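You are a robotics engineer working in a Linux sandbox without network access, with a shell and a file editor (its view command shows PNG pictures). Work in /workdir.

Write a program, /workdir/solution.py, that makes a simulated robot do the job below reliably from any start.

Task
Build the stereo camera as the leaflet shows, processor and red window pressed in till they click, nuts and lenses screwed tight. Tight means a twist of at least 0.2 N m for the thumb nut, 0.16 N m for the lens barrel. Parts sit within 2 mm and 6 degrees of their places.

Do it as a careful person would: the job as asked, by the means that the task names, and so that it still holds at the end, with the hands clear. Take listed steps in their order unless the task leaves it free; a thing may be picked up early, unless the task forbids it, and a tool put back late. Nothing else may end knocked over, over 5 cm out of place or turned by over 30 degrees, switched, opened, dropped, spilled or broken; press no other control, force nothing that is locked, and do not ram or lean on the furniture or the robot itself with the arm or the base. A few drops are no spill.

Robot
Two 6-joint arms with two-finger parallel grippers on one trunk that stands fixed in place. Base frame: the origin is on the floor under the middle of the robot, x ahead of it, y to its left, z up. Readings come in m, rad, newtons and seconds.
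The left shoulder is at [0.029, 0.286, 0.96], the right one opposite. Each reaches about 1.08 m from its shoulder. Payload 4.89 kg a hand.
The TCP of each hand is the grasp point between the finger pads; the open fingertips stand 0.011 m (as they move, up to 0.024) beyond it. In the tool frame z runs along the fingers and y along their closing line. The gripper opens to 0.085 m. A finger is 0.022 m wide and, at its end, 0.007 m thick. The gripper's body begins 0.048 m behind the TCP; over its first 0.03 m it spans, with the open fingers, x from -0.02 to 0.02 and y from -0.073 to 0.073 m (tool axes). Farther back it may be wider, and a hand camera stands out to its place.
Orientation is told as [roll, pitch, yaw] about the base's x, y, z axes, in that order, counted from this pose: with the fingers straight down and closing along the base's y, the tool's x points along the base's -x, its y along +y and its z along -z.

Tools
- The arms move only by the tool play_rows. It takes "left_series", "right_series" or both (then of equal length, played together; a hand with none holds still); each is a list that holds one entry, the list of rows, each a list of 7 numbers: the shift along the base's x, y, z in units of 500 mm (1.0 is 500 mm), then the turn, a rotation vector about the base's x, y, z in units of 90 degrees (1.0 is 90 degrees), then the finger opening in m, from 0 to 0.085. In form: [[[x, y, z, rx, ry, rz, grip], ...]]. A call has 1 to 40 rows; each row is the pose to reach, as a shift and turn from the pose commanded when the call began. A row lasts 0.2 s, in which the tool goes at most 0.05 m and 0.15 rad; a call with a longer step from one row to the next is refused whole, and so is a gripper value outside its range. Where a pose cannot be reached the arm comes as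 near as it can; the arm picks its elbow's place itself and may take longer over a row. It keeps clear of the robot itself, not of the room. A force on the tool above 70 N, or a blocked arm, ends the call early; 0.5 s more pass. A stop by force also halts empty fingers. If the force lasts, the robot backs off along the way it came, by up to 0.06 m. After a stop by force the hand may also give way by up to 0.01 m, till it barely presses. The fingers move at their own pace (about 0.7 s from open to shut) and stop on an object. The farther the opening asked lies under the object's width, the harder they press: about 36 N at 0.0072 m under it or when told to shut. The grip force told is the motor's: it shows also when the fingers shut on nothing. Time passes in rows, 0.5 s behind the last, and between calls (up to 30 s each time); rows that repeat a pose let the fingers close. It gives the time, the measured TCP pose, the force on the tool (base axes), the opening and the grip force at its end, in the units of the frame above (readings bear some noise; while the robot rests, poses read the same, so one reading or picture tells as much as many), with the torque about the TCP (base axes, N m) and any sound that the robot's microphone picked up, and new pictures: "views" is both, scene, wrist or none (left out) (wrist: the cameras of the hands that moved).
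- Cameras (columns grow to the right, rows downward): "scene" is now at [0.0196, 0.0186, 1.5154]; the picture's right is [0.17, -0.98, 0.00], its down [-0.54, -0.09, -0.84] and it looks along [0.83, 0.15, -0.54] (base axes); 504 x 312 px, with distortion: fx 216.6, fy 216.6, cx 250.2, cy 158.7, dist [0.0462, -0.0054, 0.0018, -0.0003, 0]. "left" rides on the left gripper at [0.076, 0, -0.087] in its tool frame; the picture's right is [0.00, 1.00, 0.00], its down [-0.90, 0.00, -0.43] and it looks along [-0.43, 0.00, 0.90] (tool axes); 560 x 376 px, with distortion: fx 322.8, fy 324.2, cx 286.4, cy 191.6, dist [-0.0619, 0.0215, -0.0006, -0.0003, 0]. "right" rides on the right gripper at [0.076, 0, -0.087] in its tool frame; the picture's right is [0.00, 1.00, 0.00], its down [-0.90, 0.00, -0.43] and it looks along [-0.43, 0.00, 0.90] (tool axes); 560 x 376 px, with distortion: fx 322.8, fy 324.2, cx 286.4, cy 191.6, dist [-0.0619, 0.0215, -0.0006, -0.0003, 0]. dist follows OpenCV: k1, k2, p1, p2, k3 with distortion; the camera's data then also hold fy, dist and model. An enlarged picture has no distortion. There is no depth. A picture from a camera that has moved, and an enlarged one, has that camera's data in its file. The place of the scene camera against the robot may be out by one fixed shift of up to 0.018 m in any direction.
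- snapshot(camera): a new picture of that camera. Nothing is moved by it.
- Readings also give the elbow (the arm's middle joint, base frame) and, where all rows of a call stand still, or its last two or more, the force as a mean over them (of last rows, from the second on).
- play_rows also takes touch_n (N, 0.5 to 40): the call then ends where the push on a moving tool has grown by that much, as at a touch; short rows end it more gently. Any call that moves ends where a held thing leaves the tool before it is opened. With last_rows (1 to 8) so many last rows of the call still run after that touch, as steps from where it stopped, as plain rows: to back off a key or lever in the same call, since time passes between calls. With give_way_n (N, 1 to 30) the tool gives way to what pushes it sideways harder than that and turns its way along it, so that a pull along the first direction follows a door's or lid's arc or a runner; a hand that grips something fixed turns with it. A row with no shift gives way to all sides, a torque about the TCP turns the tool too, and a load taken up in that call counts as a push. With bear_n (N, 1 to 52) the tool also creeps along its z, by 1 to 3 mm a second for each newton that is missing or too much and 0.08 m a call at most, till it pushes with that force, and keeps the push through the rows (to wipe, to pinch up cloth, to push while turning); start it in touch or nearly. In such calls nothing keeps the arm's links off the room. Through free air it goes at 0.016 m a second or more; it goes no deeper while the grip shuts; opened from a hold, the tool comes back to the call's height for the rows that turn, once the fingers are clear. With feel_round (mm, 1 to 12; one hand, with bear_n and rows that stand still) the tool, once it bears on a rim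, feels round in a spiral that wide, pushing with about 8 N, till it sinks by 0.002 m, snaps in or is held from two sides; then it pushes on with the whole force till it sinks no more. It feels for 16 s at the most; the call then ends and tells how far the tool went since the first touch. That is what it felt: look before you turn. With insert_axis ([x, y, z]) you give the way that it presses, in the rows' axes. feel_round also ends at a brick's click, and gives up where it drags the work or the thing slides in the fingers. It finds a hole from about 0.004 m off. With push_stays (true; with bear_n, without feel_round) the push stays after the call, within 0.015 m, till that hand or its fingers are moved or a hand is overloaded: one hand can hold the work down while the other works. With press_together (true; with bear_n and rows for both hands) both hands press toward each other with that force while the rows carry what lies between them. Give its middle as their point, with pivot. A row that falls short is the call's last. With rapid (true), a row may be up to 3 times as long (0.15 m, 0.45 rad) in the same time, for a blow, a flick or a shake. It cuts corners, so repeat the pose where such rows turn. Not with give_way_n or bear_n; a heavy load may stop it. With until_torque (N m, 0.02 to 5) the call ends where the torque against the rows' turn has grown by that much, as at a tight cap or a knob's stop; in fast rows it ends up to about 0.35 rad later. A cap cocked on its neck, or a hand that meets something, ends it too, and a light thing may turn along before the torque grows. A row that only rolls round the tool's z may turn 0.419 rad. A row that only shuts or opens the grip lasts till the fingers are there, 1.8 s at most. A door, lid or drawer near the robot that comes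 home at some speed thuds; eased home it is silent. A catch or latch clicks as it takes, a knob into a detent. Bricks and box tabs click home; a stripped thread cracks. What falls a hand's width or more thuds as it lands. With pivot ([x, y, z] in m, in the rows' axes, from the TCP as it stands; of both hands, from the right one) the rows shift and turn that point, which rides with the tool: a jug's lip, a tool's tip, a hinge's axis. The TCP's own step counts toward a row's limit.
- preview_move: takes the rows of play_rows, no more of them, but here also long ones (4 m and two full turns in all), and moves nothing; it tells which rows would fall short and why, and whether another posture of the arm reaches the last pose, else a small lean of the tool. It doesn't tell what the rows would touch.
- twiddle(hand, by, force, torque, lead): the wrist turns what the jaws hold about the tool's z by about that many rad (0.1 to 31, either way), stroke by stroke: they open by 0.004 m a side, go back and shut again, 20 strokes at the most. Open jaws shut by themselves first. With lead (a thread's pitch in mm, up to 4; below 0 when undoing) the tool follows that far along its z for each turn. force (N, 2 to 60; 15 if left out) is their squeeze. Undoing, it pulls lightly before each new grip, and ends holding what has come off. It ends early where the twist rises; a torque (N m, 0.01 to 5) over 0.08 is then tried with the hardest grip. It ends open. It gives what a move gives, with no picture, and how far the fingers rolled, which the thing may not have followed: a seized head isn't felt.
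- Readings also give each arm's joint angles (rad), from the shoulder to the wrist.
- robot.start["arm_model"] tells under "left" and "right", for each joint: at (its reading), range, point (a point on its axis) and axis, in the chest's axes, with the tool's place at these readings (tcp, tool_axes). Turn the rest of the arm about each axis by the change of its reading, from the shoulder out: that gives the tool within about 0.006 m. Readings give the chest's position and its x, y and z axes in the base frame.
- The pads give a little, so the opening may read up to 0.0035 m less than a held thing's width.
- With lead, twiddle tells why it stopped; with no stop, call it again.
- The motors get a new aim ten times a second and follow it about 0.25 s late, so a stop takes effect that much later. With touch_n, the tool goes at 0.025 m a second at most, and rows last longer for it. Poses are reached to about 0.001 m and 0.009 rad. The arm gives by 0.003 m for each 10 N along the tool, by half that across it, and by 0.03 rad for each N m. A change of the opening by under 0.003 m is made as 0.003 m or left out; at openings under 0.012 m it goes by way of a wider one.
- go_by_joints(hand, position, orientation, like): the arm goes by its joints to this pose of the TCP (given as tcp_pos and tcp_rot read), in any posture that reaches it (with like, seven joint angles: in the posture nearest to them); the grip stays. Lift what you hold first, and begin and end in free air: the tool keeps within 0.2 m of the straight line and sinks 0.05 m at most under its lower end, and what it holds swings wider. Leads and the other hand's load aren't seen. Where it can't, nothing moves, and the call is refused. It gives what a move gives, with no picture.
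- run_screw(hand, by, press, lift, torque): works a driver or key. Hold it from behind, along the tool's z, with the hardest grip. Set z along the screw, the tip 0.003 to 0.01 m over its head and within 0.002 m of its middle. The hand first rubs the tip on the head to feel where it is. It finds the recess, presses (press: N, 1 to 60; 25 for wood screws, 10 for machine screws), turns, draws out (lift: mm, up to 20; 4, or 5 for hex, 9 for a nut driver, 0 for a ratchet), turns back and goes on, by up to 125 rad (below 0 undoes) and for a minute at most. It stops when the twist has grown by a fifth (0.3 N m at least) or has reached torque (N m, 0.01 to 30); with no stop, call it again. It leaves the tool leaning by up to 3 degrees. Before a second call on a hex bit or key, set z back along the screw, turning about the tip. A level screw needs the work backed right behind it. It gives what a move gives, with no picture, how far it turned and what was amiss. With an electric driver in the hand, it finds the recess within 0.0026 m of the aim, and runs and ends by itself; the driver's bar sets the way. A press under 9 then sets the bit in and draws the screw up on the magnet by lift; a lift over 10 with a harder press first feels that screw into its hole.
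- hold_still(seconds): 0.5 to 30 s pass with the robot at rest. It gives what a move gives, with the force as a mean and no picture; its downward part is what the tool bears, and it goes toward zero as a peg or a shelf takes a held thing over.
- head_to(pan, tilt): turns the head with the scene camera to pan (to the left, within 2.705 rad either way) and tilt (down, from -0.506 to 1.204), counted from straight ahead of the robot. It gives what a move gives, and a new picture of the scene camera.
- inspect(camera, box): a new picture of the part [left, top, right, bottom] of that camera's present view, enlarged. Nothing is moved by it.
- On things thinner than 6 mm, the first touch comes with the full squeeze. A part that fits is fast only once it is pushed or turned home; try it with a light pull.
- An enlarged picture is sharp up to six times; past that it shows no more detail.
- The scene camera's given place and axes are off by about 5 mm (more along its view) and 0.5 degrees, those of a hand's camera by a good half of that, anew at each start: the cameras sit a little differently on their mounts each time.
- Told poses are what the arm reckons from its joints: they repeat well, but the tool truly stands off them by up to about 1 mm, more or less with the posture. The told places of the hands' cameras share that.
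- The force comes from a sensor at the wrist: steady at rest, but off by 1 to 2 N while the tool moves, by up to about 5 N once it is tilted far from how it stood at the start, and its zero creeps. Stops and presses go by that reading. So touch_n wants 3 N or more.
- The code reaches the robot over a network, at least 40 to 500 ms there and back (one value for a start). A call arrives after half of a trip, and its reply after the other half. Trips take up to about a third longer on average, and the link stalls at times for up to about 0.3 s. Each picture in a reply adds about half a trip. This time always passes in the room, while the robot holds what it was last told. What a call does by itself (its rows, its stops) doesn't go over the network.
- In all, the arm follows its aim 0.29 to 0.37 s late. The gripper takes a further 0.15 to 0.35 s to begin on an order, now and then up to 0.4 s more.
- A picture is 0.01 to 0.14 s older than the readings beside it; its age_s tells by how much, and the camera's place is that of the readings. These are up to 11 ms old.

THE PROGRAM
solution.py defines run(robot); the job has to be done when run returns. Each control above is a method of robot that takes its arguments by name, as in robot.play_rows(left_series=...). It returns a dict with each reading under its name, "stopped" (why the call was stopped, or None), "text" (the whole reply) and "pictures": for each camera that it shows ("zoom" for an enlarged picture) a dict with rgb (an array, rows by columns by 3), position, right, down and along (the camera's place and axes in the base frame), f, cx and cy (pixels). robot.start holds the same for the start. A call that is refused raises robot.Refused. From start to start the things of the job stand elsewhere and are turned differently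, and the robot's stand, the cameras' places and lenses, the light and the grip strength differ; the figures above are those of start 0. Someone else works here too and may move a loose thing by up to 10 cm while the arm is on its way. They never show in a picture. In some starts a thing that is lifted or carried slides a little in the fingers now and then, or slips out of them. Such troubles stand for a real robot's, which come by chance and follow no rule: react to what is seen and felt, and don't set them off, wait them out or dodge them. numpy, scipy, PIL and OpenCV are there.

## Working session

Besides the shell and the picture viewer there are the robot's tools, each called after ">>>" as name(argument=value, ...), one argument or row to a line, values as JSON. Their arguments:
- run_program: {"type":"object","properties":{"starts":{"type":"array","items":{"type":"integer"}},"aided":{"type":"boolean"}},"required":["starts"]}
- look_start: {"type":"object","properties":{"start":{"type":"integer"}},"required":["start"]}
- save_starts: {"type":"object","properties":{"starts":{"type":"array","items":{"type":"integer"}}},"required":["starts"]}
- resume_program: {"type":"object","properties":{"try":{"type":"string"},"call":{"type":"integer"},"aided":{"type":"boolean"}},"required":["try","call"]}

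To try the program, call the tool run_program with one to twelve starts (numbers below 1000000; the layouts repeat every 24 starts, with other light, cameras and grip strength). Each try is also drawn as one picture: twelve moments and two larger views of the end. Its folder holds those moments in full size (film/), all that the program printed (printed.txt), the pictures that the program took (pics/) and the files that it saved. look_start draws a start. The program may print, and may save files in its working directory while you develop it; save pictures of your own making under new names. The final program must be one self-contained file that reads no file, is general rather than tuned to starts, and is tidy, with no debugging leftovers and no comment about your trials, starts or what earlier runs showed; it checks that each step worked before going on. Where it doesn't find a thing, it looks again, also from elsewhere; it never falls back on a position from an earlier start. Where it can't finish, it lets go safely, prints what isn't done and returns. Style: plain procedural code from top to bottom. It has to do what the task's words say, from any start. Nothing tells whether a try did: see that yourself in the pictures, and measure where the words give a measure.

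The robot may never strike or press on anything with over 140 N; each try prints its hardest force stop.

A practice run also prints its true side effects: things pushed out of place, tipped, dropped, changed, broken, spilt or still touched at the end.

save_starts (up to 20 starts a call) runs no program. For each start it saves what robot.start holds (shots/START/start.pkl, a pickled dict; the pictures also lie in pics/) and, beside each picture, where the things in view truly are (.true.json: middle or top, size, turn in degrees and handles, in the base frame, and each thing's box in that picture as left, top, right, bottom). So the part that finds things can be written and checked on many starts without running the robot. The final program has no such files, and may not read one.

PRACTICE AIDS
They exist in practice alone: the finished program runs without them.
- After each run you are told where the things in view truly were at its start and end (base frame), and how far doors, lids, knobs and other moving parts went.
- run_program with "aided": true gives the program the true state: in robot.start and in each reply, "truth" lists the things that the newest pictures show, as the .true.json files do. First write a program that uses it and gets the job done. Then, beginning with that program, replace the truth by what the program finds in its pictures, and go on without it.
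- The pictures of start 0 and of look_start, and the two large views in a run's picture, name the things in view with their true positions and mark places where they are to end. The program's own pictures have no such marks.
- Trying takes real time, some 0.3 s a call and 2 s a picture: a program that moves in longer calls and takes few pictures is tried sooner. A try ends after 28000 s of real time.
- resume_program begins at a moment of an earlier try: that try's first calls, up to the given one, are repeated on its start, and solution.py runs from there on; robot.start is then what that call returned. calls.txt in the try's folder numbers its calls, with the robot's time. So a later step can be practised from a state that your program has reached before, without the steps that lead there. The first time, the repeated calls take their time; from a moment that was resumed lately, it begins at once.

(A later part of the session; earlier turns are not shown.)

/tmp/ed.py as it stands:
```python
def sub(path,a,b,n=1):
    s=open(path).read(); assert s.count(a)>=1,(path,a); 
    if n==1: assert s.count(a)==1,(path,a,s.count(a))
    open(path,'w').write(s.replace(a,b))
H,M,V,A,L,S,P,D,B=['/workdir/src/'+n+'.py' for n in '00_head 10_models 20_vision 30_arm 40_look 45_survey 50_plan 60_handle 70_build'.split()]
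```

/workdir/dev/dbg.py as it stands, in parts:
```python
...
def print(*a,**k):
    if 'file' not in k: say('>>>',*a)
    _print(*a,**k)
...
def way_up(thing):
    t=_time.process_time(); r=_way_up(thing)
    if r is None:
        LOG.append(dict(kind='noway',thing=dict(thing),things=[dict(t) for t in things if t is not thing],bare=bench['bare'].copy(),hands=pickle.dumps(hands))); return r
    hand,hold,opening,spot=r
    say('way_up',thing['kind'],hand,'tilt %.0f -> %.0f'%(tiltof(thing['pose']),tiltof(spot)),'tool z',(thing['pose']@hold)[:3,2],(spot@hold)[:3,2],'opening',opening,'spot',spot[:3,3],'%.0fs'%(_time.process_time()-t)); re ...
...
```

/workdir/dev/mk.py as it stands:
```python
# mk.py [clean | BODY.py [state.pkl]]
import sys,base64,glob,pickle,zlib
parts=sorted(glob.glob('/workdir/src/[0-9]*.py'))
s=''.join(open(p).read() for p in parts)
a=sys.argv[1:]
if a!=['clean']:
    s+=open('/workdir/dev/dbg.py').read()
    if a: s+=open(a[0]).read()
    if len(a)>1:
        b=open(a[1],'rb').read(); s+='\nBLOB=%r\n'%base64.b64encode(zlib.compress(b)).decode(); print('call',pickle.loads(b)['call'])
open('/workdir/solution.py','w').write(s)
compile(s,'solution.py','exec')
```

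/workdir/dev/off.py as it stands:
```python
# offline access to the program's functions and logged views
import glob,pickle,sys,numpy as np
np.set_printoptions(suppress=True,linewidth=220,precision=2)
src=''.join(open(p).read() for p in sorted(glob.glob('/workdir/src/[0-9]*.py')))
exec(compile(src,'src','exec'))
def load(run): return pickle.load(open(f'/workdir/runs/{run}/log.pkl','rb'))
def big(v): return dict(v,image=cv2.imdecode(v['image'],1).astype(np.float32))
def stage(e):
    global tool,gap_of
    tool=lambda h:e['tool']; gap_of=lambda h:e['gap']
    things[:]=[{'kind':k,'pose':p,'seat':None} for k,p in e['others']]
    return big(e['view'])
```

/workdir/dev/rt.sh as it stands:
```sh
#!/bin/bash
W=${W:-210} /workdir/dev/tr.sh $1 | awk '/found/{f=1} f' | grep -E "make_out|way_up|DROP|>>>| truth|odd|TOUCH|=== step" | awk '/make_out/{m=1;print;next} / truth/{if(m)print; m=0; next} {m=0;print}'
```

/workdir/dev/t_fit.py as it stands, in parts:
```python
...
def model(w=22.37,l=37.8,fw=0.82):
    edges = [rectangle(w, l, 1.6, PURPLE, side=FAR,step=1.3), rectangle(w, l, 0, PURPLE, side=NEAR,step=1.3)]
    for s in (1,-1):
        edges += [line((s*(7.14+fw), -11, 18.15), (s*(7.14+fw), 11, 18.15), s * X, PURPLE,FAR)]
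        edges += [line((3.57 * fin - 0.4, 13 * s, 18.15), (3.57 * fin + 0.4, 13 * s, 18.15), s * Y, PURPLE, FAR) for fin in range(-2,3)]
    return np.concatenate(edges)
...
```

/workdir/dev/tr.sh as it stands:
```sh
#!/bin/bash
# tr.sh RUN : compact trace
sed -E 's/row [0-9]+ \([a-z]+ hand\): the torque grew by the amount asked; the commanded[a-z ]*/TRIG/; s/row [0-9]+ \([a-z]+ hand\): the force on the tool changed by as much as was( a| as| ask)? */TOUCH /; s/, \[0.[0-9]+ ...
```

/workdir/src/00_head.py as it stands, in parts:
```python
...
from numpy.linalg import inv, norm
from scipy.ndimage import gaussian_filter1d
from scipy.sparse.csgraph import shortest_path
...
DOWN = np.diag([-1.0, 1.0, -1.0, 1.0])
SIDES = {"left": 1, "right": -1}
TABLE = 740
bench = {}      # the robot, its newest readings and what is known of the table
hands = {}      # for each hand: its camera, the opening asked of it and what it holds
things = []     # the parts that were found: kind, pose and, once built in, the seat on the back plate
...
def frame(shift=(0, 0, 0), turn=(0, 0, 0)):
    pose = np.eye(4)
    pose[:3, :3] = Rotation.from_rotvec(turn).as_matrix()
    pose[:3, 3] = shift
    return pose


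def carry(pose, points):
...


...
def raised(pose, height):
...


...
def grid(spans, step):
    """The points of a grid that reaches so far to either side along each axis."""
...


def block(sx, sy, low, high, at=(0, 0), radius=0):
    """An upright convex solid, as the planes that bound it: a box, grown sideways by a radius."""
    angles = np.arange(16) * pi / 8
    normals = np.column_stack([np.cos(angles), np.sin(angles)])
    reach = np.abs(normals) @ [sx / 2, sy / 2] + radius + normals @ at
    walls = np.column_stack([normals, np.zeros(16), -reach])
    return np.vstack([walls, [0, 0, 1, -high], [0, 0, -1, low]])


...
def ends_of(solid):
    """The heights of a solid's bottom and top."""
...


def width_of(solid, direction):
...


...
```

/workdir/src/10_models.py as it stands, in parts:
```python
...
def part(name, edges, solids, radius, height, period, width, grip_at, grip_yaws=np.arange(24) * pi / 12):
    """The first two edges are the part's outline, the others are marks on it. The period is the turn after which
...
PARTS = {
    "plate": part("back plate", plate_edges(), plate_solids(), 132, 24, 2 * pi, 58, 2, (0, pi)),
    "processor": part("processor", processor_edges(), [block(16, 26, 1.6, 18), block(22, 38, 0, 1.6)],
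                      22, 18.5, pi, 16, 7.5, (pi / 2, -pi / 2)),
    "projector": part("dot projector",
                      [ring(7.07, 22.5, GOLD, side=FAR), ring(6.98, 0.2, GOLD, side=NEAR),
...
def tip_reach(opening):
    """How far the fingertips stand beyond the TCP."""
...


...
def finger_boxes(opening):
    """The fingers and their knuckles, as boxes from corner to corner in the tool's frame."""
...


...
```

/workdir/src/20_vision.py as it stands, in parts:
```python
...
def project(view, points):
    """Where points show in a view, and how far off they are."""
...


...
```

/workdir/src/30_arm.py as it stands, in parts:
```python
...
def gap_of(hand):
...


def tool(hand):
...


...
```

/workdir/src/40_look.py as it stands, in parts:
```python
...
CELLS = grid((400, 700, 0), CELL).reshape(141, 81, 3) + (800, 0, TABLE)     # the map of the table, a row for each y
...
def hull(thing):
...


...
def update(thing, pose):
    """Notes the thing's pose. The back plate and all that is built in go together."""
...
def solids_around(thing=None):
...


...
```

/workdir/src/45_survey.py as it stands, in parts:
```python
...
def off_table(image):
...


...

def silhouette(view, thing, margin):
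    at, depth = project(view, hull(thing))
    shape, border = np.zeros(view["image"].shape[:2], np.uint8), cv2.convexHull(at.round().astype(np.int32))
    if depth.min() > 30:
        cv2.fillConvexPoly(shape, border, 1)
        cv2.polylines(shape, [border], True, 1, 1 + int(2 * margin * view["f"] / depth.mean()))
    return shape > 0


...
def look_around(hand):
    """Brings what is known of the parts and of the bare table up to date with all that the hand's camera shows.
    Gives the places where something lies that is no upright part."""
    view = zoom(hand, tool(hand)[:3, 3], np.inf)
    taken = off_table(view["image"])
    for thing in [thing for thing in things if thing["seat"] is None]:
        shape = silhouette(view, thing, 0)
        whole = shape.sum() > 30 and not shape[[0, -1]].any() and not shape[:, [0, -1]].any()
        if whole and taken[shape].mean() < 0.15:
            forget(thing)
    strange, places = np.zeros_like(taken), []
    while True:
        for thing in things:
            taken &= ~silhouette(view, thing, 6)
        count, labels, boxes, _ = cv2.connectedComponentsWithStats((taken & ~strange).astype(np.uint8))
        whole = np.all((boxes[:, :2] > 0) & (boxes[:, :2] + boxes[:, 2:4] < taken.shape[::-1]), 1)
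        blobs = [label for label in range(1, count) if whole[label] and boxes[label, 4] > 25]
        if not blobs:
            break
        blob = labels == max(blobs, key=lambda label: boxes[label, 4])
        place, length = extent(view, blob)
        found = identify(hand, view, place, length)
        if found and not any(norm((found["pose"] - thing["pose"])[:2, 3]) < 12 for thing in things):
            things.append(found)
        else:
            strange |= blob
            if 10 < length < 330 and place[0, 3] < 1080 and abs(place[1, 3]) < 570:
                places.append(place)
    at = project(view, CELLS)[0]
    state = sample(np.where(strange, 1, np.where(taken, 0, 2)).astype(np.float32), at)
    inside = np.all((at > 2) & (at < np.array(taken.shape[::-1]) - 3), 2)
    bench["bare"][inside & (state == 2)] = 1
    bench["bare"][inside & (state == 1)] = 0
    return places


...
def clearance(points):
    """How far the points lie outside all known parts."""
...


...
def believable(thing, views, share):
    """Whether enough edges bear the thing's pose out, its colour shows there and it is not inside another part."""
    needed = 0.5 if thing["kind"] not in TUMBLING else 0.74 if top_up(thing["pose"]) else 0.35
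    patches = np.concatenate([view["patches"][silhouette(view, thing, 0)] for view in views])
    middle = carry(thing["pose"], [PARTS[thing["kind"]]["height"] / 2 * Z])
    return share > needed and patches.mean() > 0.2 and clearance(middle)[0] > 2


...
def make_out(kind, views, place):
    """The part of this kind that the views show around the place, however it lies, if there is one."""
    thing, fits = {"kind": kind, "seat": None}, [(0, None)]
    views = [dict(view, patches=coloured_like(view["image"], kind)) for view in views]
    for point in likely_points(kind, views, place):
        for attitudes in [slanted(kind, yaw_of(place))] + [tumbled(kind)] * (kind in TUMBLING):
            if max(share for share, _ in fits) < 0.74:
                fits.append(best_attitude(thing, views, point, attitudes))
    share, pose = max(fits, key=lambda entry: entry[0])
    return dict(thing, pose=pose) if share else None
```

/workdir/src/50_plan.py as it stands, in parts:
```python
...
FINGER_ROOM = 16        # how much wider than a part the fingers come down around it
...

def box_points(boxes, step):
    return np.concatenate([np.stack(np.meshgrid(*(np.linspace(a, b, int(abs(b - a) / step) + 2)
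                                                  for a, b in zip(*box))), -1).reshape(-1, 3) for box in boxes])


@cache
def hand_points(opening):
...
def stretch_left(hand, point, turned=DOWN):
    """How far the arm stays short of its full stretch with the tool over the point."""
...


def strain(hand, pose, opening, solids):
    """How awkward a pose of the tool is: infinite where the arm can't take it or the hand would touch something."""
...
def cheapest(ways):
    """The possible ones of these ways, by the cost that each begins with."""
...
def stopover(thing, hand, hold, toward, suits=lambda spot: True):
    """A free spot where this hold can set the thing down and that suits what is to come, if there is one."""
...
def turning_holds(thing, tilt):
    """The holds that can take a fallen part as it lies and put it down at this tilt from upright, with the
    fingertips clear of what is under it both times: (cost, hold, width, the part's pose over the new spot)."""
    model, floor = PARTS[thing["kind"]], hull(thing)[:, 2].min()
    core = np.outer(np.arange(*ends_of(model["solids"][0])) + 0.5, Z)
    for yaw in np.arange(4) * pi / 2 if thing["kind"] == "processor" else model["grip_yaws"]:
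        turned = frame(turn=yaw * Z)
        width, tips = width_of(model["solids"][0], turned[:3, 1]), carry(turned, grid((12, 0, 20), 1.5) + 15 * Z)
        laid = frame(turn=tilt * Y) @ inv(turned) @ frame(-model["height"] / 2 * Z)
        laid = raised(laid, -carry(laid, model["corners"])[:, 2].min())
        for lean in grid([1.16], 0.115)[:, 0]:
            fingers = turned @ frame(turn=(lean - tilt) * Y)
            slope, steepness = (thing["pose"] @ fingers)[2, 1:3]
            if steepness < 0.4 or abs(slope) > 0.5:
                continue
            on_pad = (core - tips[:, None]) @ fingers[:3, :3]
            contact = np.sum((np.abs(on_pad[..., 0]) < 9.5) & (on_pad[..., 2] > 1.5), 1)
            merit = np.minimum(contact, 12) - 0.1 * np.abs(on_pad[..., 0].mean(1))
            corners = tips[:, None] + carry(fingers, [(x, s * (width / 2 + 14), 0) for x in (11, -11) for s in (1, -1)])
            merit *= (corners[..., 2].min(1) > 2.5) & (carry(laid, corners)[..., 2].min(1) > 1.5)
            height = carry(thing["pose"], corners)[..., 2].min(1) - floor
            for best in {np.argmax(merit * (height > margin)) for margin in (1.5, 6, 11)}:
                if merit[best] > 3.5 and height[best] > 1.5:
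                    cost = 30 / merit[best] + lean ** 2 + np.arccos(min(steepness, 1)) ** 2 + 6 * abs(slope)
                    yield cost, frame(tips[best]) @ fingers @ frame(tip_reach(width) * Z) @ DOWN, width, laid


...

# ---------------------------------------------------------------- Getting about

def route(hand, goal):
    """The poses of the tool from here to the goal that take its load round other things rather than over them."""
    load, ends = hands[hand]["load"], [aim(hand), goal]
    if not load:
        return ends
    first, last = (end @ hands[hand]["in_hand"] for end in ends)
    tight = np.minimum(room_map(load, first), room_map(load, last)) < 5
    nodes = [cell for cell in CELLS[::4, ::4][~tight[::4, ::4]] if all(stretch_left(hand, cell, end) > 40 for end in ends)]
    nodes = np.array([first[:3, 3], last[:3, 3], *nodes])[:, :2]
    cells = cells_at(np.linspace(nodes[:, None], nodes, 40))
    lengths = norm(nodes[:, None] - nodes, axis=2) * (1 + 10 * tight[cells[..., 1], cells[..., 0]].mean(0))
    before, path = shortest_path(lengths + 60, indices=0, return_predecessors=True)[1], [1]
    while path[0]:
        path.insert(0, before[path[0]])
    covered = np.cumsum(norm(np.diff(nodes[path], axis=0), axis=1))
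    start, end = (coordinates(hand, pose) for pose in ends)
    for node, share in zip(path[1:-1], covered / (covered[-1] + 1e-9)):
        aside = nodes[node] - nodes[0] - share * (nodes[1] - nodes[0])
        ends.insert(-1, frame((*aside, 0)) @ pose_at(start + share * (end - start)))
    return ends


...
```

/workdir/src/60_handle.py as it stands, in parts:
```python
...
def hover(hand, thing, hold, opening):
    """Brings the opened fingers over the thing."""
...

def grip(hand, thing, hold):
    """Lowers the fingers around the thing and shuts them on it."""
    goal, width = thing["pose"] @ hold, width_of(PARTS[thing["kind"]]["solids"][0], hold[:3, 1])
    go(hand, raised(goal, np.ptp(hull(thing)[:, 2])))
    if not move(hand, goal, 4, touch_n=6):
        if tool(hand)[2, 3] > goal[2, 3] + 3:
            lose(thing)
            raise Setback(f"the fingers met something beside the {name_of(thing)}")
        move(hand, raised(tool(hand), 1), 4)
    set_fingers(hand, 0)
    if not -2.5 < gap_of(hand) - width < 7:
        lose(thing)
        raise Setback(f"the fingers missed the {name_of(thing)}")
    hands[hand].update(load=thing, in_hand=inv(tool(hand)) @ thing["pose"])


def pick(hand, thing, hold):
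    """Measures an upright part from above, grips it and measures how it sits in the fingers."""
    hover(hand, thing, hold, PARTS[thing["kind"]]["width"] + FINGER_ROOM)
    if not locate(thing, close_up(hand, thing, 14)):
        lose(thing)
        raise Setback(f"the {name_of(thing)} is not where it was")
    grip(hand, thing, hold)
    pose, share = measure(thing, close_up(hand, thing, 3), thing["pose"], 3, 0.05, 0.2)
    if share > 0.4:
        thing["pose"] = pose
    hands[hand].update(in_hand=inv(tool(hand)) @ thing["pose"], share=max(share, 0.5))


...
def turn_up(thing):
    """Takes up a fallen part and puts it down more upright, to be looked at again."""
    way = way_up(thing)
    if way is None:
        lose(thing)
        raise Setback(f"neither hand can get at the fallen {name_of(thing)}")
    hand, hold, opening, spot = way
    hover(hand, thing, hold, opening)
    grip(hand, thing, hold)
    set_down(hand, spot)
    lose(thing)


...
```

```bash
cd /workdir; export OMP_NUM_THREADS=1 OPENBLAS_NUM_THREADS=1; cat > /tmp/t6.py <<'E'
exec(open('/workdir/dev/off.py').read())
for e in load('034_start28'):
    if e.get('shot')==12:
        v=big(e['wide']); things[:]=[{'kind':k,'pose':p,'seat':None} for k,p in e['others']]
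        t=off_table(v['image']); t2=t.copy()
        for th in things: t2&=~silhouette(v,th,6)
        im=v['image'].astype(np.uint8); o=im.copy(); o[t]=(255,0,0); o[t2]=(255,255,0)
        cv2.imwrite('pics/m1.png',cv2.resize(np.hstack([im,o]),None,fx=1.5,fy=1.5)[:,:,::-1])
E
python3 /tmp/t6.py
```

```text
(no output)
```

View /workdir/pics/m1.png

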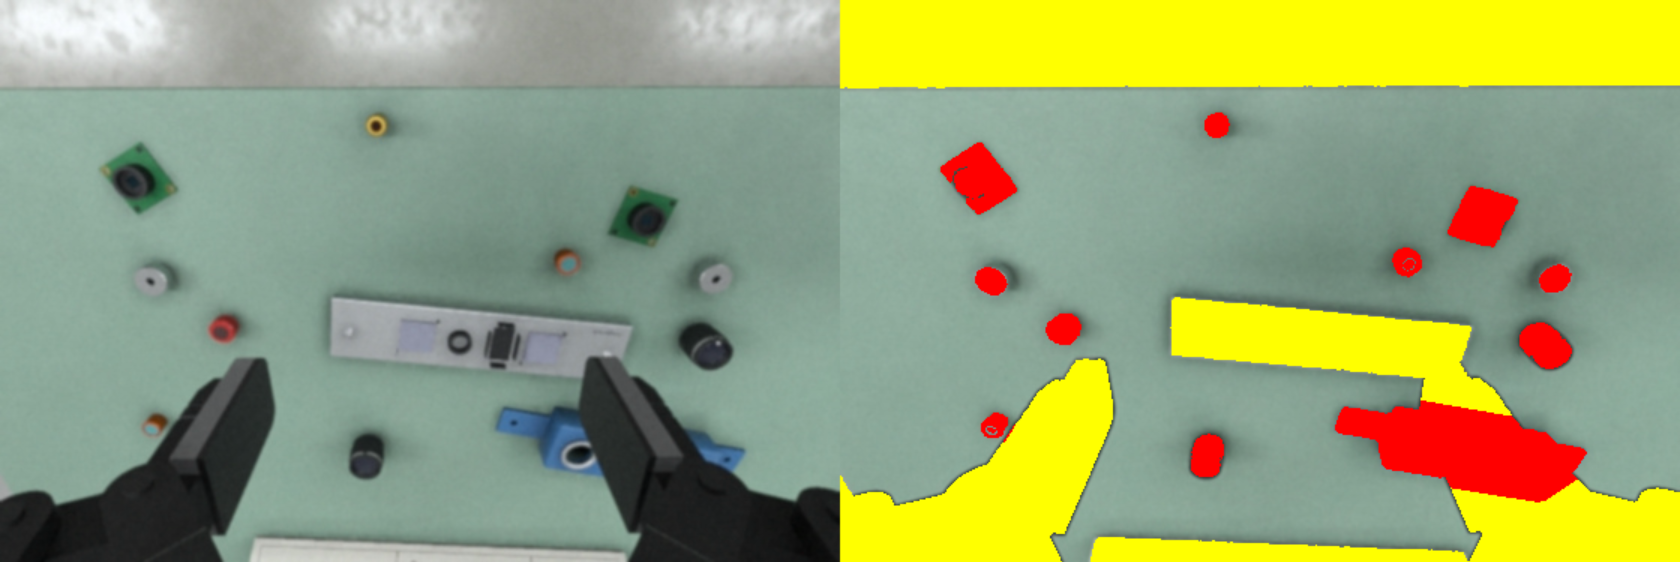

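```bash
cd /workdir; export OMP_NUM_THREADS=1 OPENBLAS_NUM_THREADS=1; cat > /tmp/e1.py <<'E'
exec(open('/tmp/ed.py').read())
sub(S,'''def silhouette(view, thing, margin):
    at, depth = project(view, hull(thing))
''','''def silhouette(view, corners, margin=0):
    at, depth = project(view, corners)
''')
sub(S,'''        shape = silhouette(view, thing, 0)
        whole''','''        shape = silhouette(view, hull(thing))
        whole''')
sub(S,'''    strange, places = np.zeros_like(taken), []
    while True:
        for thing in things:
            taken &= ~silhouette(view, thing, 6)
        count, labels, boxes, _ = cv2.connectedComponentsWithStats((taken & ~strange).astype(np.uint8))
''','''    fingers = [carry(tool(hand), box_points(finger_boxes(gap_of(hand))[side::2], 50)) for side in (0, 1)]
    veiled = silhouette(view, fingers[0], 2) | silhouette(view, fingers[1], 2)
    strange, places = np.zeros_like(taken), []
    while True:
        for thing in things:
            taken &= ~silhouette(view, hull(thing), 6)
        count, labels, boxes, _ = cv2.connectedComponentsWithStats((taken & ~strange & ~veiled).astype(np.uint8))
''')
sub(S,'''            things.append(found)
        else:
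            strange |= blob
''','''            things.append(found)
        elif binary_dilation(blob)[veiled].any():
            veiled |= blob
        else:
            strange |= blob
''')
sub(S,"np.where(strange, 1, np.where(taken, 0, 2))","np.where(strange, 1, np.where(taken | veiled, 0, 2))")
sub(S,'''[silhouette(view, thing, 0)] for view in views])
    middle = carry(thing["pose"], [PARTS[thing["kind"]]["height"] / 2 * Z])
    return share > needed and patches.mean() > 0.2 and clearance(middle)[0] > 2
''','''[silhouette(view, hull(thing))] for view in views])
    middle = carry(thing["pose"], [PARTS[thing["kind"]]["height"] / 2 * Z])
    borne = np.minimum(clearance(hull(thing)), hull(thing)[:, 2] - TABLE).min() < 8
    return share > needed and patches.mean() > 0.2 and clearance(middle)[0] > 2 and borne
''')
sub(S,'''    """Whether enough edges bear the thing's pose out, its colour shows there and it is not inside another part."""''',
'''    """Whether enough edges bear the thing's pose out, its colour shows there, and it neither floats nor lies
    inside another part."""''')
sub(S,"if max(share for share, _ in fits) < 0.74:","if max(share for share, _ in fits) < 0.82:")
sub(H,"from scipy.ndimage import gaussian_filter1d","from scipy.ndimage import binary_dilation, gaussian_filter1d")
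# box_points moves to the geometry
bp='''def box_points(boxes, step):
    return np.concatenate([np.stack(np.meshgrid(*(np.linspace(a, b, int(abs(b - a) / step) + 2)
                                                  for a, b in zip(*box))), -1).reshape(-1, 3) for box in boxes])


'''
sub(P,bp,'')
sub(H,"def block(sx",bp+"def block(sx")
sub(P,'''    for yaw in np.arange(4) * pi / 2 if thing["kind"] == "processor" else model["grip_yaws"]:
''','''    lengthwise = (0, pi) if thing["kind"] == "processor" else ()
    for yaw in lengthwise if lengthwise and abs(tilt) > 1 else (*lengthwise, *model["grip_yaws"]):
''')
E
python3 /tmp/e1.py; sed -n '/^def turning_holds/,/^def way_up/p' src/50_plan.py
```

```text
def turning_holds(thing, tilt):
    """The holds that can take a fallen part as it lies and put it down at this tilt from upright, with the
    fingertips clear of what is under it both times: (cost, hold, width, the part's pose over the new spot)."""
    model, floor = PARTS[thing["kind"]], hull(thing)[:, 2].min()
    core = np.outer(np.arange(*ends_of(model["solids"][0])) + 0.5, Z)
    lengthwise = (0, pi) if thing["kind"] == "processor" else ()
    for yaw in lengthwise if lengthwise and abs(tilt) > 1 else (*lengthwise, *model["grip_yaws"]):
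        turned = frame(turn=yaw * Z)
        width, tips = width_of(model["solids"][0], turned[:3, 1]), carry(turned, grid((12, 0, 20), 1.5) + 15 * Z)
        laid = frame(turn=tilt * Y) @ inv(turned) @ frame(-model["height"] / 2 * Z)
        laid = raised(laid, -carry(laid, model["corners"])[:, 2].min())
        for lean in grid([1.16], 0.115)[:, 0]:
            fingers = turned @ frame(turn=(lean - tilt) * Y)
            slope, steepness = (thing["pose"] @ fingers)[2, 1:3]
            if steepness < 0.4 or abs(slope) > 0.5:
                continue
            on_pad = (core - tips[:, None]) @ fingers[:3, :3]
            contact = np.sum((np.abs(on_pad[..., 0]) < 9.5) & (on_pad[..., 2] > 1.5), 1)
            merit = np.minimum(contact, 12) - 0.1 * np.abs(on_pad[..., 0].mean(1))
            corners = tips[:, None] + carry(fingers, [(x, s * (width / 2 + 14), 0) for x in (11, -11) for s in (1, -1)])
            merit *= (corners[..., 2].min(1) > 2.5) & (carry(laid, corners)[..., 2].min(1) > 1.5)
            height = carry(thing["pose"], corners)[..., 2].min(1) - floor
            for best in {np.argmax(merit * (height > margin)) for margin in (1.5, 6, 11)}:
                if merit[best] > 3.5 and height[best] > 1.5:
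                    cost = 30 / merit[best] + lean ** 2 + np.arccos(min(steepness, 1)) ** 2 + 6 * abs(slope)
                    yield cost, frame(tips[best]) @ fingers @ frame(tip_reach(width) * Z) @ DOWN, width, laid


def way_up(thing):
```

```bash
cd /workdir; export OMP_NUM_THREADS=1 OPENBLAS_NUM_THREADS=1; cat > /tmp/e2.py <<'E'
exec(open('/tmp/ed.py').read())
s=open(P).read()
a=s.index('def turning_holds'); b=s.index('# ---------------------------------------------------------------- Getting about')
s=s[:a]+'''def grip_lines(kind, tilt):
    """Where to hold a part that is to be put down at this tilt: the tool's yaws, the solid that the pads meet
    and points along the middle of it. The processor stays lying only on a long side, so it is laid by its ends."""
    model = PARTS[kind]
    if kind == "processor" and abs(tilt) > 1:
        return (0, pi), model["solids"][1], grid((10, 0, 0), 1) + Z
    yaws = np.arange(4) * pi / 2 if kind == "processor" else model["grip_yaws"]
    return yaws, model["solids"][0], np.outer(np.arange(*ends_of(model["solids"][0])) + 0.5, Z)


def turning_holds(thing, tilt):
    """The holds that can take a fallen part as it lies and put it down at this tilt from upright, with the
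    fingertips clear of what is under it both times: (cost, hold, width, the part's pose over the new spot)."""
    model, floor = PARTS[thing["kind"]], hull(thing)[:, 2].min()
    yaws, solid, core = grip_lines(thing["kind"], tilt)
    for yaw in yaws:
        turned = frame(turn=yaw * Z)
        width, tips = width_of(solid, turned[:3, 1]), carry(turned, grid((12, 0, 20), 1.5) + 15 * Z)
        laid = frame(turn=tilt * Y) @ inv(turned) @ frame(-model["height"] / 2 * Z)
        laid = raised(laid, -carry(laid, model["corners"])[:, 2].min())
        for lean in grid([1.16], 0.115)[:, 0]:
            fingers = turned @ frame(turn=(lean - tilt) * Y)
            slope, steepness = (thing["pose"] @ fingers)[2, 1:3]
            if steepness < 0.4 or abs(slope) > 0.5:
                continue
            on_pad = (core - tips[:, None]) @ fingers[:3, :3]
            contact = np.sum((np.abs(on_pad[..., 0]) < 9.5) & (on_pad[..., 2] > 1.5), 1)
            merit = np.minimum(contact, 12) - 0.1 * np.abs(on_pad[..., 0].mean(1))
            corners = tips[:, None] + carry(fingers, grid((1, 1, 0), 1) * (11, width / 2 + 14, 0))
            merit *= (abs(tilt) > 1 or corners[..., 2].min(1) > 2.5) & (carry(laid, corners)[..., 2].min(1) > 1.5)
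            height = carry(thing["pose"], corners)[..., 2].min(1) - floor
            for best in {np.argmax(merit * (height > margin)) for margin in (1.5, 3.5, 6, 11)}:
                if merit[best] > 3.5 and height[best] > 1.5:
                    cost = 30 / merit[best] + lean ** 2 + np.arccos(min(steepness, 1)) ** 2 + 6 * abs(slope)
                    hold = frame(tips[best]) @ fingers @ frame(tip_reach(width) * Z) @ DOWN
                    yield cost + 6 * abs(tilt), hold, width, laid


def way_up(thing):
    """How to put a fallen part down upright, or at least nearer to that, if there is a way: (hand, hold, width,
    room, new pose). It is put down with the hand leaning sideways, so that the wrist keeps clear of the table."""
    lying, solids = np.arccos(min(thing["pose"][2, 2], 1)), solids_around(thing)
    for tilts in ((0, 0.25, -0.25), (1.72, -1.72), (pi,))[:1 + (lying > 0.6) + (lying > 2.2)]:
        options = [option for tilt in tilts for option in turning_holds(thing, tilt)]
        for room in (FINGER_ROOM, FINGER_ROOM / 2, FINGER_ROOM / 4):
            ways = cheapest((cost + strain(hand, thing["pose"] @ hold, width + room, solids), hand, hold, width, laid)
                            for cost, hold, width, laid in options for hand in SIDES)
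            for _, hand, hold, width, laid in ways[:4]:
                for yaw in (pi / 2, -pi / 2):
                    stand_in = dict(thing, pose=frame(thing["pose"][:3, 3], yaw * Z))
                    spot = stopover(stand_in, hand, laid @ hold, (720, 240 * SIDES[hand], TABLE))
                    if spot is not None:
                        return hand, hold, width, room, spot @ laid
    return None


'''+s[b:]
s=s.replace('''    nodes = [cell for cell in CELLS[::4, ::4][~tight[::4, ::4]] if all(stretch_left(hand, cell, end) > 40 for end in ends)]
''','''    nodes = [cell for cell in CELLS[::4, ::4][~tight[::4, ::4]]
             if all(stretch_left(hand, cell, end) > 40 for end in ends)]
''')
open(P,'w').write(s)
sub(D,'''def grip(hand, thing, hold):
    """Lowers the fingers around the thing and shuts them on it."""
    goal, width = thing["pose"] @ hold, width_of(PARTS[thing["kind"]]["solids"][0], hold[:3, 1])
''','''def grip(hand, thing, hold, width):
    """Lowers the fingers around the thing and shuts them on it, where it is this wide."""
    goal = thing["pose"] @ hold
''')
sub(D,'''    grip(hand, thing, hold)
    pose, share''','''    grip(hand, thing, hold, width)
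    pose, share''')
sub(D,'''    hover(hand, thing, hold, PARTS[thing["kind"]]["width"] + FINGER_ROOM)
''','''    width = PARTS[thing["kind"]]["width"]
    hover(hand, thing, hold, width + FINGER_ROOM)
''')
sub(D,'''    hand, hold, opening, spot = way
    hover(hand, thing, hold, opening)
    grip(hand, thing, hold)
''','''    hand, hold, width, room, spot = way
    hover(hand, thing, hold, width + room)
    grip(hand, thing, hold, width)
''')
sub('/workdir/dev/dbg.py','hand,hold,opening,spot=r','hand,hold,opening,room,spot=r; opening=(opening,room)')
E
python3 /tmp/e2.py; cat > /tmp/t5.py <<'E'
exec(open('/workdir/dev/off.py').read())
import time
e=[e for e in load('034_start27') if e['kind']=='noway'][0]
things[:]=e['things']+[e['thing']]; thing=e['thing']; bench['bare']=e['bare']; hands.update(pickle.loads(e['hands']))
print(thing['pose'])
solids=solids_around(thing)
for tilt in (0,.25,-.25,1.72,-1.72):
    op=list(turning_holds(thing,tilt)); print(tilt,len(op))
    for room in (16,8,4):
        w=cheapest((c+strain(h,thing['pose']@hold,wd+room,solids),h,hold) for c,hold,wd,l in op for h in SIDES); print('  ',room,len(w))
t=time.time(); r=way_up(thing); print(time.time()-t); print(r, thing['pose']@r[1], r[4]@r[1])
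E
python3 /tmp/t5.py
```

```text
[[ -0.     1.     0.07 744.76]
 [  0.04   0.07  -1.   141.72]
 [ -1.    -0.    -0.04 746.04]
 [  0.     0.     0.     1.  ]]
0 16
   16 0
   8 0
   4 0
0.25 16
   16 0
   8 0
   4 0
-0.25 16
   16 0
   8 0
   4 0
1.72 33
   16 0
   8 2
   4 2
-1.72 33
   16 0
   8 2
   4 2
2.1966497898101807
('left', array([[  0.03,   0.  ,   1.  , -22.69],
       [  0.  ,   1.  ,   0.  ,   0.  ],
       [ -1.  ,   0.  ,   0.03,   6.67],
       [  0.  ,   0.  ,   0.  ,   1.  ]]), np.float64(14.0), 8.0, array([[ -0.  ,  -1.  ,   0.  , 680.  ],
       [ -0.15,   0.  ,   0.99, 248.13],
       [ -0.99,   0.  ,  -0.15, 750.49],
       [  0.  ,   0.  ,   0.  ,   1.  ]])) [[ -0.07   1.    -0.   745.32]
 [  1.     0.07   0.01 134.14]
 [  0.01  -0.    -1.   768.43]
 [  0.     0.     0.     1.  ]] [[ -0.    -1.    -0.   680.  ]
 [ -0.99   0.    -0.11 258.1 ]
 [  0.11   0.    -0.99 771.93]
 [  0.     0.     0.     1.  ]]
```

```bash
cd /workdir; python3 dev/mk.py
```

```text
(no output)
```

>>> run_program(
  starts=[0,7,10,4],
  aided=true,
)

```text
start 0: the program ran to its end; ended at 1277 s after 581 calls; force stops 0; side effects: none; picture: runs/035_start0/film.png
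truly, at the start (base frame, m): back plate middle [0.843, 0.052, 0.752], turned -71.0 degrees; sensor board middle [0.708, 0.435, 0.747], turned 56.0 degrees; filter cell middle [0.609, 0.216, 0.747], turned 58.0 degrees; sensor board middle [0.803, -0.385, 0.747], turned -24.0 degrees; filter cell middle [0.737, -0.379, 0.747], turned -157.0 degrees; dot projector middle [0.911, -0.151, 0.752], turned -105.0 degrees; front cover middle [0.698, 0.088, 0.757], turned -102.0 degrees; processor module middle [0.805, 0.389, 0.749], turned 160.0 degrees; thumb nut middle [0.701, -0.217, 0.747], turned -169.0 degrees; projector window middle [0.774, -0.156, 0.748], turned 9.0 degrees; lens barrel middle [0.919, 0.301, 0.756], turned -31.0 degrees; lens barrel middle [0.984, -0.024, 0.756], turned 130.0 degrees
truly, at the end (base frame, m): back plate middle [0.82, 0.079, 0.752], turned -102.0 degrees; sensor board middle [0.832, 0.132, 0.759], turned 78.0 degrees; filter cell middle [0.809, 0.025, 0.768], turned 61.0 degrees; dot projector middle [0.817, 0.061, 0.762], turned -58.0 degrees; front cover middle [0.82, 0.078, 0.767], turned -103.0 degrees; processor module middle [0.825, 0.097, 0.762], turned 77.0 degrees; thumb nut middle [0.845, 0.189, 0.762], turned -6.0 degrees; thumb nut middle [0.796, -0.032, 0.762], turned -155.0 degrees; projector window middle [0.816, 0.06, 0.786], turned 55.0 degrees; lens barrel middle [0.808, 0.024, 0.796], turned -37.0 degrees; lens barrel middle [0.832, 0.132, 0.796], turned 139.0 degrees
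Setback: the processor is not where it was
Setback: the filter cell slipped out of the fingers
The stereo camera is built.

start 7: the program ran to its end; ended at 1204 s after 587 calls; force stops 0; side effects: none; picture: runs/035_start7/film.png
truly, at the start (base frame, m): back plate middle [0.728, 0.208, 0.752], turned -179.0 degrees; sensor board middle [0.738, 0.369, 0.747], turned -111.0 degrees; filter cell middle [0.74, 0.109, 0.747], turned 162.0 degrees; sensor board middle [0.698, -0.272, 0.747], turned 66.0 degrees; filter cell middle [0.646, 0.06, 0.747], turned -109.0 degrees; dot projector middle [0.713, -0.116, 0.752], turned -82.0 degrees; front cover middle [0.915, 0.145, 0.757], turned -90.0 degrees; processor module middle [0.864, 0.31, 0.749], turned 118.0 degrees; thumb nut middle [0.79, 0.045, 0.747], turned 95.0 degrees; thumb nut middle [0.853, 0.099, 0.747], turned -170.0 degrees; projector window middle [0.781, -0.162, 0.748], turned 100.0 degrees; lens barrel middle [1.018, 0.104, 0.756], turned 47.0 degrees; lens barrel middle [0.926, -0.053, 0.756], turned -30.0 degrees
truly, at the end (base frame, m): back plate middle [0.727, 0.212, 0.752], turned 176.0 degrees; sensor board middle [0.672, 0.217, 0.759], turned 175.0 degrees; filter cell middle [0.671, 0.217, 0.768], turned 156.0 degrees; filter cell middle [0.781, 0.209, 0.768], turned -114.0 degrees; dot projector middle [0.709, 0.214, 0.762], turned -81.0 degrees; front cover middle [0.727, 0.212, 0.767], turned 175.0 degrees; processor module middle [0.746, 0.211, 0.762], turned 175.0 degrees; thumb nut middle [0.614, 0.221, 0.762], turned 69.0 degrees; thumb nut middle [0.839, 0.204, 0.762], turned 170.0 degrees; projector window middle [0.709, 0.214, 0.786],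 turned 96.0 degrees; lens barrel middle [0.672, 0.217, 0.796], turned 49.0 degrees; lens barrel middle [0.782, 0.208, 0.796], turned -30.0 degrees
Setback: the dot projector slipped out of the fingers
Setback: the front cover has slid in the fingers
The stereo camera is built.

start 10: the program ran to its end; ended at 1339 s after 643 calls; force stops 0; side effects: none; picture: runs/035_start10/film.png
truly, at the start (base frame, m): back plate middle [0.815, 0.171, 0.752], turned -79.0 degrees; sensor board middle [0.634, 0.364, 0.747], turned 169.0 degrees; filter cell middle [0.928, 0.246, 0.747], turned -26.0 degrees; sensor board middle [0.919, -0.203, 0.747], turned -161.0 degrees; filter cell middle [0.642, 0.025, 0.747], turned 67.0 degrees; dot projector middle [0.762, -0.289, 0.752], turned -68.0 degrees; front cover middle [0.996, -0.021, 0.757], turned 92.0 degrees; processor module middle [0.685, 0.128, 0.749], turned 140.0 degrees; thumb nut middle [0.932, 0.161, 0.747], turned -136.0 degrees; thumb nut middle [0.793, -0.135, 0.747], turned -124.0 degrees; projector window middle [0.914, 0.018, 0.748], turned 9.0 degrees; lens barrel middle [0.795, 0.458, 0.756], turned -75.0 degrees; lens barrel middle [0.772, -0.01, 0.756], turned 162.0 degrees
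truly, at the end (base frame, m): back plate middle [0.819, 0.174, 0.752], turned -84.0 degrees; sensor board middle [0.825, 0.119, 0.759], turned 96.0 degrees; filter cell middle [0.813, 0.229, 0.768], turned -35.0 degrees; filter cell middle [0.825, 0.119, 0.768], turned 58.0 degrees; front cover middle [0.819, 0.174, 0.767], turned -84.0 degrees; processor module middle [0.817, 0.193, 0.762], turned 96.0 degrees; thumb nut middle [0.831, 0.062, 0.762], turned 162.0 degrees; thumb nut middle [0.807, 0.287, 0.762], turned 178.0 degrees; projector window middle [0.821, 0.156, 0.786], turned -44.0 degrees; lens barrel middle [0.825, 0.119, 0.796], turned -91.0 degrees; lens barrel middle [0.814, 0.229, 0.796], turned 174.0 degrees
Setback: the sensor board has slid in the fingers
Setback: the sensor board has slid in the fingers
The stereo camera is built.

start 4: the program ran to its end; ended at 1022 s after 532 calls; force stops 0; side effects: none; picture: runs/035_start4/film.png
truly, at the start (base frame, m): back plate middle [0.798, 0.115, 0.752], turned -96.0 degrees; sensor board middle [0.689, 0.239, 0.747], turned 164.0 degrees; filter cell middle [0.724, 0.182, 0.747], turned 113.0 degrees; sensor board middle [0.658, -0.148, 0.747], turned -152.0 degrees; filter cell middle [0.892, -0.193, 0.747], turned -105.0 degrees; dot projector middle [0.617, 0.035, 0.752], turned -36.0 degrees; front cover middle [0.919, 0.263, 0.757], turned 77.0 degrees; processor module middle [0.632, 0.467, 0.749], turned 15.0 degrees; thumb nut middle [0.737, 0.302, 0.747], turned 31.0 degrees; thumb nut middle [0.737, -0.152, 0.747], turned -162.0 degrees; projector window middle [0.784, -0.105, 0.748], turned 137.0 degrees; lens barrel middle [0.798, 0.306, 0.756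], turned 54.0 degrees; lens barrel middle [0.922, 0.01, 0.756], turned 143.0 degrees
truly, at the end (base frame, m): back plate middle [0.796, 0.114, 0.752], turned -102.0 degrees; sensor board middle [0.784, 0.061, 0.759], turned 78.0 degrees; filter cell middle [0.784, 0.061, 0.768], turned 69.0 degrees; dot projector middle [0.793, 0.096, 0.762], turned -109.0 degrees; front cover middle [0.796, 0.115, 0.767], turned -103.0 degrees; processor module middle [0.8, 0.133, 0.762], turned 78.0 degrees; thumb nut middle [0.821, 0.224, 0.762], turned 2.0 degrees; thumb nut middle [0.772, 0.004, 0.762], turned -149.0 degrees; projector window middle [0.792, 0.097, 0.786], turned -175.0 degrees; lens barrel middle [0.784, 0.061, 0.796], turned 34.0 degrees; lens barrel middle [0.809, 0.168, 0.796], turned 150.0 degrees
The stereo camera is built.
```

```bash
cd /workdir; python3 dev/mk.py dev/b_rec.py
```

```text
(no output)
```

>>> run_program(
  starts=[25,27,28],
  aided=true,
)

```text
start 25: the program ran to its end; ended at 846 s after 303 calls; force stops 0; side effects: sh window on the floor; picture: runs/036_start25/film.png
truly, at the start (base frame, m): back plate middle [0.824, 0.114, 0.752], turned -92.0 degrees; sensor board middle [0.69, 0.43, 0.747], turned 9.0 degrees; filter cell middle [0.729, 0.194, 0.747], turned 159.0 degrees; sensor board middle [0.851, -0.348, 0.747], turned 51.0 degrees; filter cell middle [0.951, 0.18, 0.747], turned -95.0 degrees; dot projector middle [0.786, -0.075, 0.752], turned -148.0 degrees; front cover middle [0.987, -0.105, 0.757], turned 82.0 degrees; processor module middle [0.879, 0.302, 0.749], turned -22.0 degrees; thumb nut middle [1.026, 0.198, 0.747], turned -89.0 degrees; thumb nut middle [0.738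, -0.195, 0.747], turned -108.0 degrees; projector window middle [0.711, -0.121, 0.748], turned -135.0 degrees; lens barrel middle [0.837, 0.474, 0.756], turned -33.0 degrees; lens barrel middle [0.706, 0.07, 0.756], turned 74.0 degrees
truly, at the end (base frame, m): back plate middle [0.824, 0.114, 0.752], turned -92.0 degrees; sensor board middle [0.69, 0.43, 0.747], turned 9.0 degrees; filter cell middle [0.652, 0.129, 0.747], turned 138.0 degrees; sensor board middle [0.816, 0.043, 0.761], turned 51.0 degrees; filter cell middle [0.951, 0.18, 0.747], turned -95.0 degrees; dot projector middle [0.719, 0.259, 0.752], turned -55.0 degrees; front cover middle [0.987, -0.105, 0.757], turned 82.0 degrees; processor module middle [0.759, 0.326, 0.749], turned -179.0 degrees; thumb nut middle [1.026, 0.198, 0.747], turned -89.0 degrees; thumb nut middle [0.738, -0.195, 0.747], turned -108.0 degrees; projector window middle [0.478, -0.011, 0.01], turned 73.0 degrees; lens barrel middle [0.736, 0.092, 0.756], turned 57.0 degrees; lens barrel middle [0.706, 0.07, 0.756], turned 74.0 degrees
processor recovered
projector recovered
board NOT recovered
filter recovered
nut recovered
Setback the red window slipped out of the fingers
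window NOT recovered
Setback neither hand can get at the fallen lens barrel
Setback neither hand can get at the fallen lens barrel
Setback neither hand can get at the fallen lens barrel
lens NOT recovered

start 27: the program ran to its end; ended at 1444 s after 456 calls; force stops 0; side effects: none; picture: runs/036_start27/film.png
truly, at the start (base frame, m): back plate middle [0.795, 0.145, 0.752], turned -90.0 degrees; sensor board middle [0.677, 0.44, 0.747], turned 17.0 degrees; filter cell middle [0.989, 0.306, 0.747], turned -62.0 degrees; sensor board middle [0.691, 0.167, 0.747], turned 3.0 degrees; filter cell middle [0.711, 0.027, 0.747], turned -72.0 degrees; dot projector middle [0.765, -0.109, 0.752], turned -92.0 degrees; front cover middle [0.949, 0.121, 0.757], turned 91.0 degrees; processor module middle [0.859, 0.23, 0.749], turned -12.0 degrees; thumb nut middle [0.763, 0.432, 0.747], turned -146.0 degrees; thumb nut middle [0.679, 0.088, 0.747], turned -37.0 degrees; projector window middle [0.877, -0.073, 0.748], turned -173.0 degrees; lens barrel middle [0.747, 0.506, 0.756], turned 140.0 degrees; lens barrel middle [0.771, -0.179, 0.756], turned 130.0 degrees
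truly, at the end (base frame, m): back plate middle [0.795, 0.145, 0.752], turned -90.0 degrees; sensor board middle [0.677, 0.44, 0.747], turned 17.0 degrees; filter cell middle [0.989, 0.306, 0.747], turned -62.0 degrees; sensor board middle [0.681, 0.179, 0.747], turned 91.0 degrees; filter cell middle [0.647, -0.01, 0.747], turned -81.0 degrees; dot projector middle [0.679, 0.261, 0.752], turned -139.0 degrees; front cover middle [0.949, 0.121, 0.757], turned 91.0 degrees; processor module middle [0.72, 0.342, 0.749], turned -90.0 degrees; thumb nut middle [0.88, 0.322, 0.747], turned -124.0 degrees; thumb nut middle [0.679, 0.088, 0.747], turned -37.0 degrees; projector window middle [0.7, -0.234, 0.748], turned -102.0 degrees; lens barrel middle [0.78, 0.499, 0.756], turned 50.0 degrees; lens barrel middle [0.771, -0.179, 0.756], turned 130.0 degrees
processor recovered
projector recovered
board recovered
Setback in drop the filter cell is not where it was
filter recovered
nut recovered
window recovered
lens recovered
cover recovered

start 28: the program ran to its end; ended at 580 s after 248 calls; force stops 0; side effects: none; picture: runs/036_start28/film.png
truly, at the start (base frame, m): back plate middle [0.798, 0.115, 0.752], turned -96.0 degrees; sensor board middle [0.689, 0.239, 0.747], turned 164.0 degrees; filter cell middle [0.724, 0.182, 0.747], turned 113.0 degrees; sensor board middle [0.658, -0.148, 0.747], turned -152.0 degrees; filter cell middle [0.892, -0.193, 0.747], turned -105.0 degrees; dot projector middle [0.617, 0.035, 0.752], turned -36.0 degrees; front cover middle [0.919, 0.263, 0.757], turned 77.0 degrees; processor module middle [0.632, 0.467, 0.749], turned 15.0 degrees; thumb nut middle [0.737, 0.302, 0.747], turned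 31.0 degrees; thumb nut middle [0.737, -0.152, 0.747], turned -162.0 degrees; projector window middle [0.784, -0.105, 0.748], turned 137.0 degrees; lens barrel middle [0.798, 0.306, 0.756], turned 54.0 degrees; lens barrel middle [0.922, 0.01, 0.756], turned 143.0 degrees
truly, at the end (base frame, m): back plate middle [0.798, 0.115, 0.752], turned -96.0 degrees; sensor board middle [0.689, 0.239, 0.747], turned 164.0 degrees; filter cell middle [0.702, 0.149, 0.747], turned -120.0 degrees; sensor board middle [0.64, 0.159, 0.747], turned -90.0 degrees; filter cell middle [0.892, -0.193, 0.747], turned -105.0 degrees; dot projector middle [0.693, 0.079, 0.752], turned -39.0 degrees; front cover middle [0.94, 0.3, 0.757], turned 90.0 degrees; processor module middle [0.619, 0.515, 0.749], turned 15.0 degrees; thumb nut middle [0.665, 0.288, 0.747], turned -174.0 degrees; thumb nut middle [0.737, -0.152, 0.747], turned -162.0 degrees; projector window middle [0.745, 0.06, 0.748], turned -73.0 degrees; lens barrel middle [0.798, 0.306, 0.756], turned 54.0 degrees; lens barrel middle [0.902, 0.02, 0.756], turned 137.0 degrees
processor recovered
Setback in drop the dot projector is not where it was
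projector recovered
board recovered
filter recovered
nut recovered
window recovered
lens recovered
cover recovered
```

```bash
cd /workdir; W=230 dev/rt.sh 036_start25
```

```text
[ 75 c58] === DROP processor False [867.44 272.78 791.77]
[ 88 c67] odd [[877.0, 294.0]]
[ 103 c73] make_out 21 processor [877. 294.] 74s - - - - - - - -
[ 103 c73] truth [('processor', 876, 296, 755, -13, 109)]
[ 149 c79] make_out 24 processor [867. 273.] 76s - *(0.35 t97 [877. 297. 750.]) - - - - - -
[ 149 c79] truth [('processor', 876, 296, 755, -13, 109)]
[ 149 c79] way_up processor left tilt 97 -> 14 tool z [-0.01 -0.29 -0.96] [-0. -0.91 -0.41] opening (np.float64(16.00), 16) spot [760. 322.29 744.7 ] 7s
[ 210 c88] left {'touch_n': 4} p [759.4 338.5 770.5] F [ 0.6 -4.2 -0.5] T [ 0.03 -0.01 -0.11] gap 16.0/25 TOUCH load [-206.95 -69.81 8.17] roll 0.78
[ 210 c88] let_go p [759.4 338.5 770.5] F [ 0.6 -4.2 -0.5] T [ 0.03 -0.01 -0.11] gap 16.0/25 TOUCH load [-206.95 -69.81 8.17]
[ 237 c101] make_out 28 processor [759. 322.] 7s *(0.83 t0 [760. 326. 750.])
[ 237 c101] truth [('processor', 759, 326, 749, -179, 0)]
[ 237 c101] >>> processor recovered
[ 268 c113] === DROP projector True [817.06 90.25 775.9 ]
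[ 292 c126] make_out 34 projector [817. 90.] 3s *(0.92 t2 [816. 91. 771.])
[ 292 c126] truth [('dot proje', 815, 91, 770, -157, 0)]
[ 292 c126] way_up projector left tilt 2 -> 0 tool z [ 0.14 -0.02 -0.99] [ 0. 0.11 -0.99] opening (np.float64(14.0), 16) spot [720. 260. 740.] 14s
[ 336 c137] left {'touch_n': 4} p [719.9 257.3 776.2] F [-0.2 0.7 0.4] T [-0.11 -0.04 0.04] gap 13.6/25 TOUCH load [-143.82 -107.32 1.63] roll 1.66
[ 336 c137] let_go p [719.9 257.3 776.2] F [-0.2 0.7 0.4] T [-0.11 -0.04 0.04] gap 13.6/25 TOUCH load [-143.82 -107.32 1.63]
[ 362 c150] make_out 38 projector [720. 260.] 3s *(0.90 t1 [720. 260. 752.])
[ 362 c150] truth [('dot proje', 719, 259, 752, -55, 0)]
[ 362 c150] >>> projector recovered
[ 394 c163] === DROP board True [817.47 43.13 776.02]
[ 421 c176] make_out 44 board [817. 43.] 3s 
[ 421 c176] truth [('sensor bo', 816, 43, 761, 51, 10)]
[ 421 c176] >>> board NOT recovered
[ 445 c186] === DROP filter False [711.63 183.65 783.11]
[ 459 c194] >>> filter recovered
[ 465 c198] >>> nut recovered
[ 484 c209] === DROP window True [823.14 81.91 776.16]
[ 495 c217] odd [[775.0, 97.0]]
[ 509 c223] make_out 56 window [775. 97.] 8s - *(0.48 t86 [781. 97. 751.])
[ 509 c223] truth [('sensor bo', 816, 43, 761, 51, 10), ('projector', 780, 97, 751, 21, 90)]
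[ 509 c223] way_up window left tilt 86 -> 99 tool z [ 0.24 0.11 -0.96] [-0. -0.23 -0.97] opening (np.float64(22.0), 16) spot [720. 172.09 753.3 ] 2s
[ 542 c231] >>> Setback the red window slipped out of the fingers
[ 564 c242] make_out 60 window [724. 163.] 2s 
[ 564 c242] truth []
[ 564 c242] >>> window NOT recovered
[ 590 c253] === DROP lens True [810.84 149.34 776.52]
[ 600 c261] odd [[738.0, 90.0]]
[ 614 c267] make_out 67 lens [738. 90.] 35s - *(0.54 t89 [737. 92. 756.]) - - - (0.38 t178 [813. 44. 760.]) - -
[ 614 c267] truth [('sensor bo', 816, 43, 761, 51, 10), ('lens barr', 736, 92, 756, 57, 90)]
[ 614 c267] >>> Setback neither hand can get at the fallen lens barrel
[ 651 c272] odd [[740.0, 92.0]]
[ 666 c278] make_out 72 lens [740. 92.] 37s - *(0.48 t89 [736. 92. 757.]) - - - - - (0.36 t178 [813. 44. 760.])
[ 666 c278] truth [('sensor bo', 816, 43, 761, 51, 10), ('lens barr', 736, 92, 756, 57, 90)]
[ 712 c284] make_out 75 lens [751. 83.] 43s - *(0.56 t89 [737. 92. 757.]) - - - - - -
[ 712 c284] truth [('sensor bo', 816, 43, 761, 51, 10), ('lens barr', 736, 92, 756, 57, 90)]
[ 712 c284] >>> Setback neither hand can get at the fallen lens barrel
[ 749 c289] odd [[739.0, 92.0]]
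[ 764 c295] make_out 80 lens [739. 92.] 40s - *(0.52 t89 [737. 92. 756.]) - - - - - -
[ 764 c295] truth [('sensor bo', 816, 43, 761, 51, 10), ('lens barr', 736, 92, 756, 57, 90)]
[ 810 c301] make_out 83 lens [751. 83.] 43s - *(0.55 t89 [737. 92. 757.]) - - - (0.36 t37 [821. 45. 759.]) - -
[ 810 c301] truth [('sensor bo', 816, 43, 761, 51, 10), ('lens barr', 736, 92, 756, 57, 90)]
[ 810 c301] >>> Setback neither hand can get at the fallen lens barrel
[ 810 c301] >>> lens NOT recovered
```

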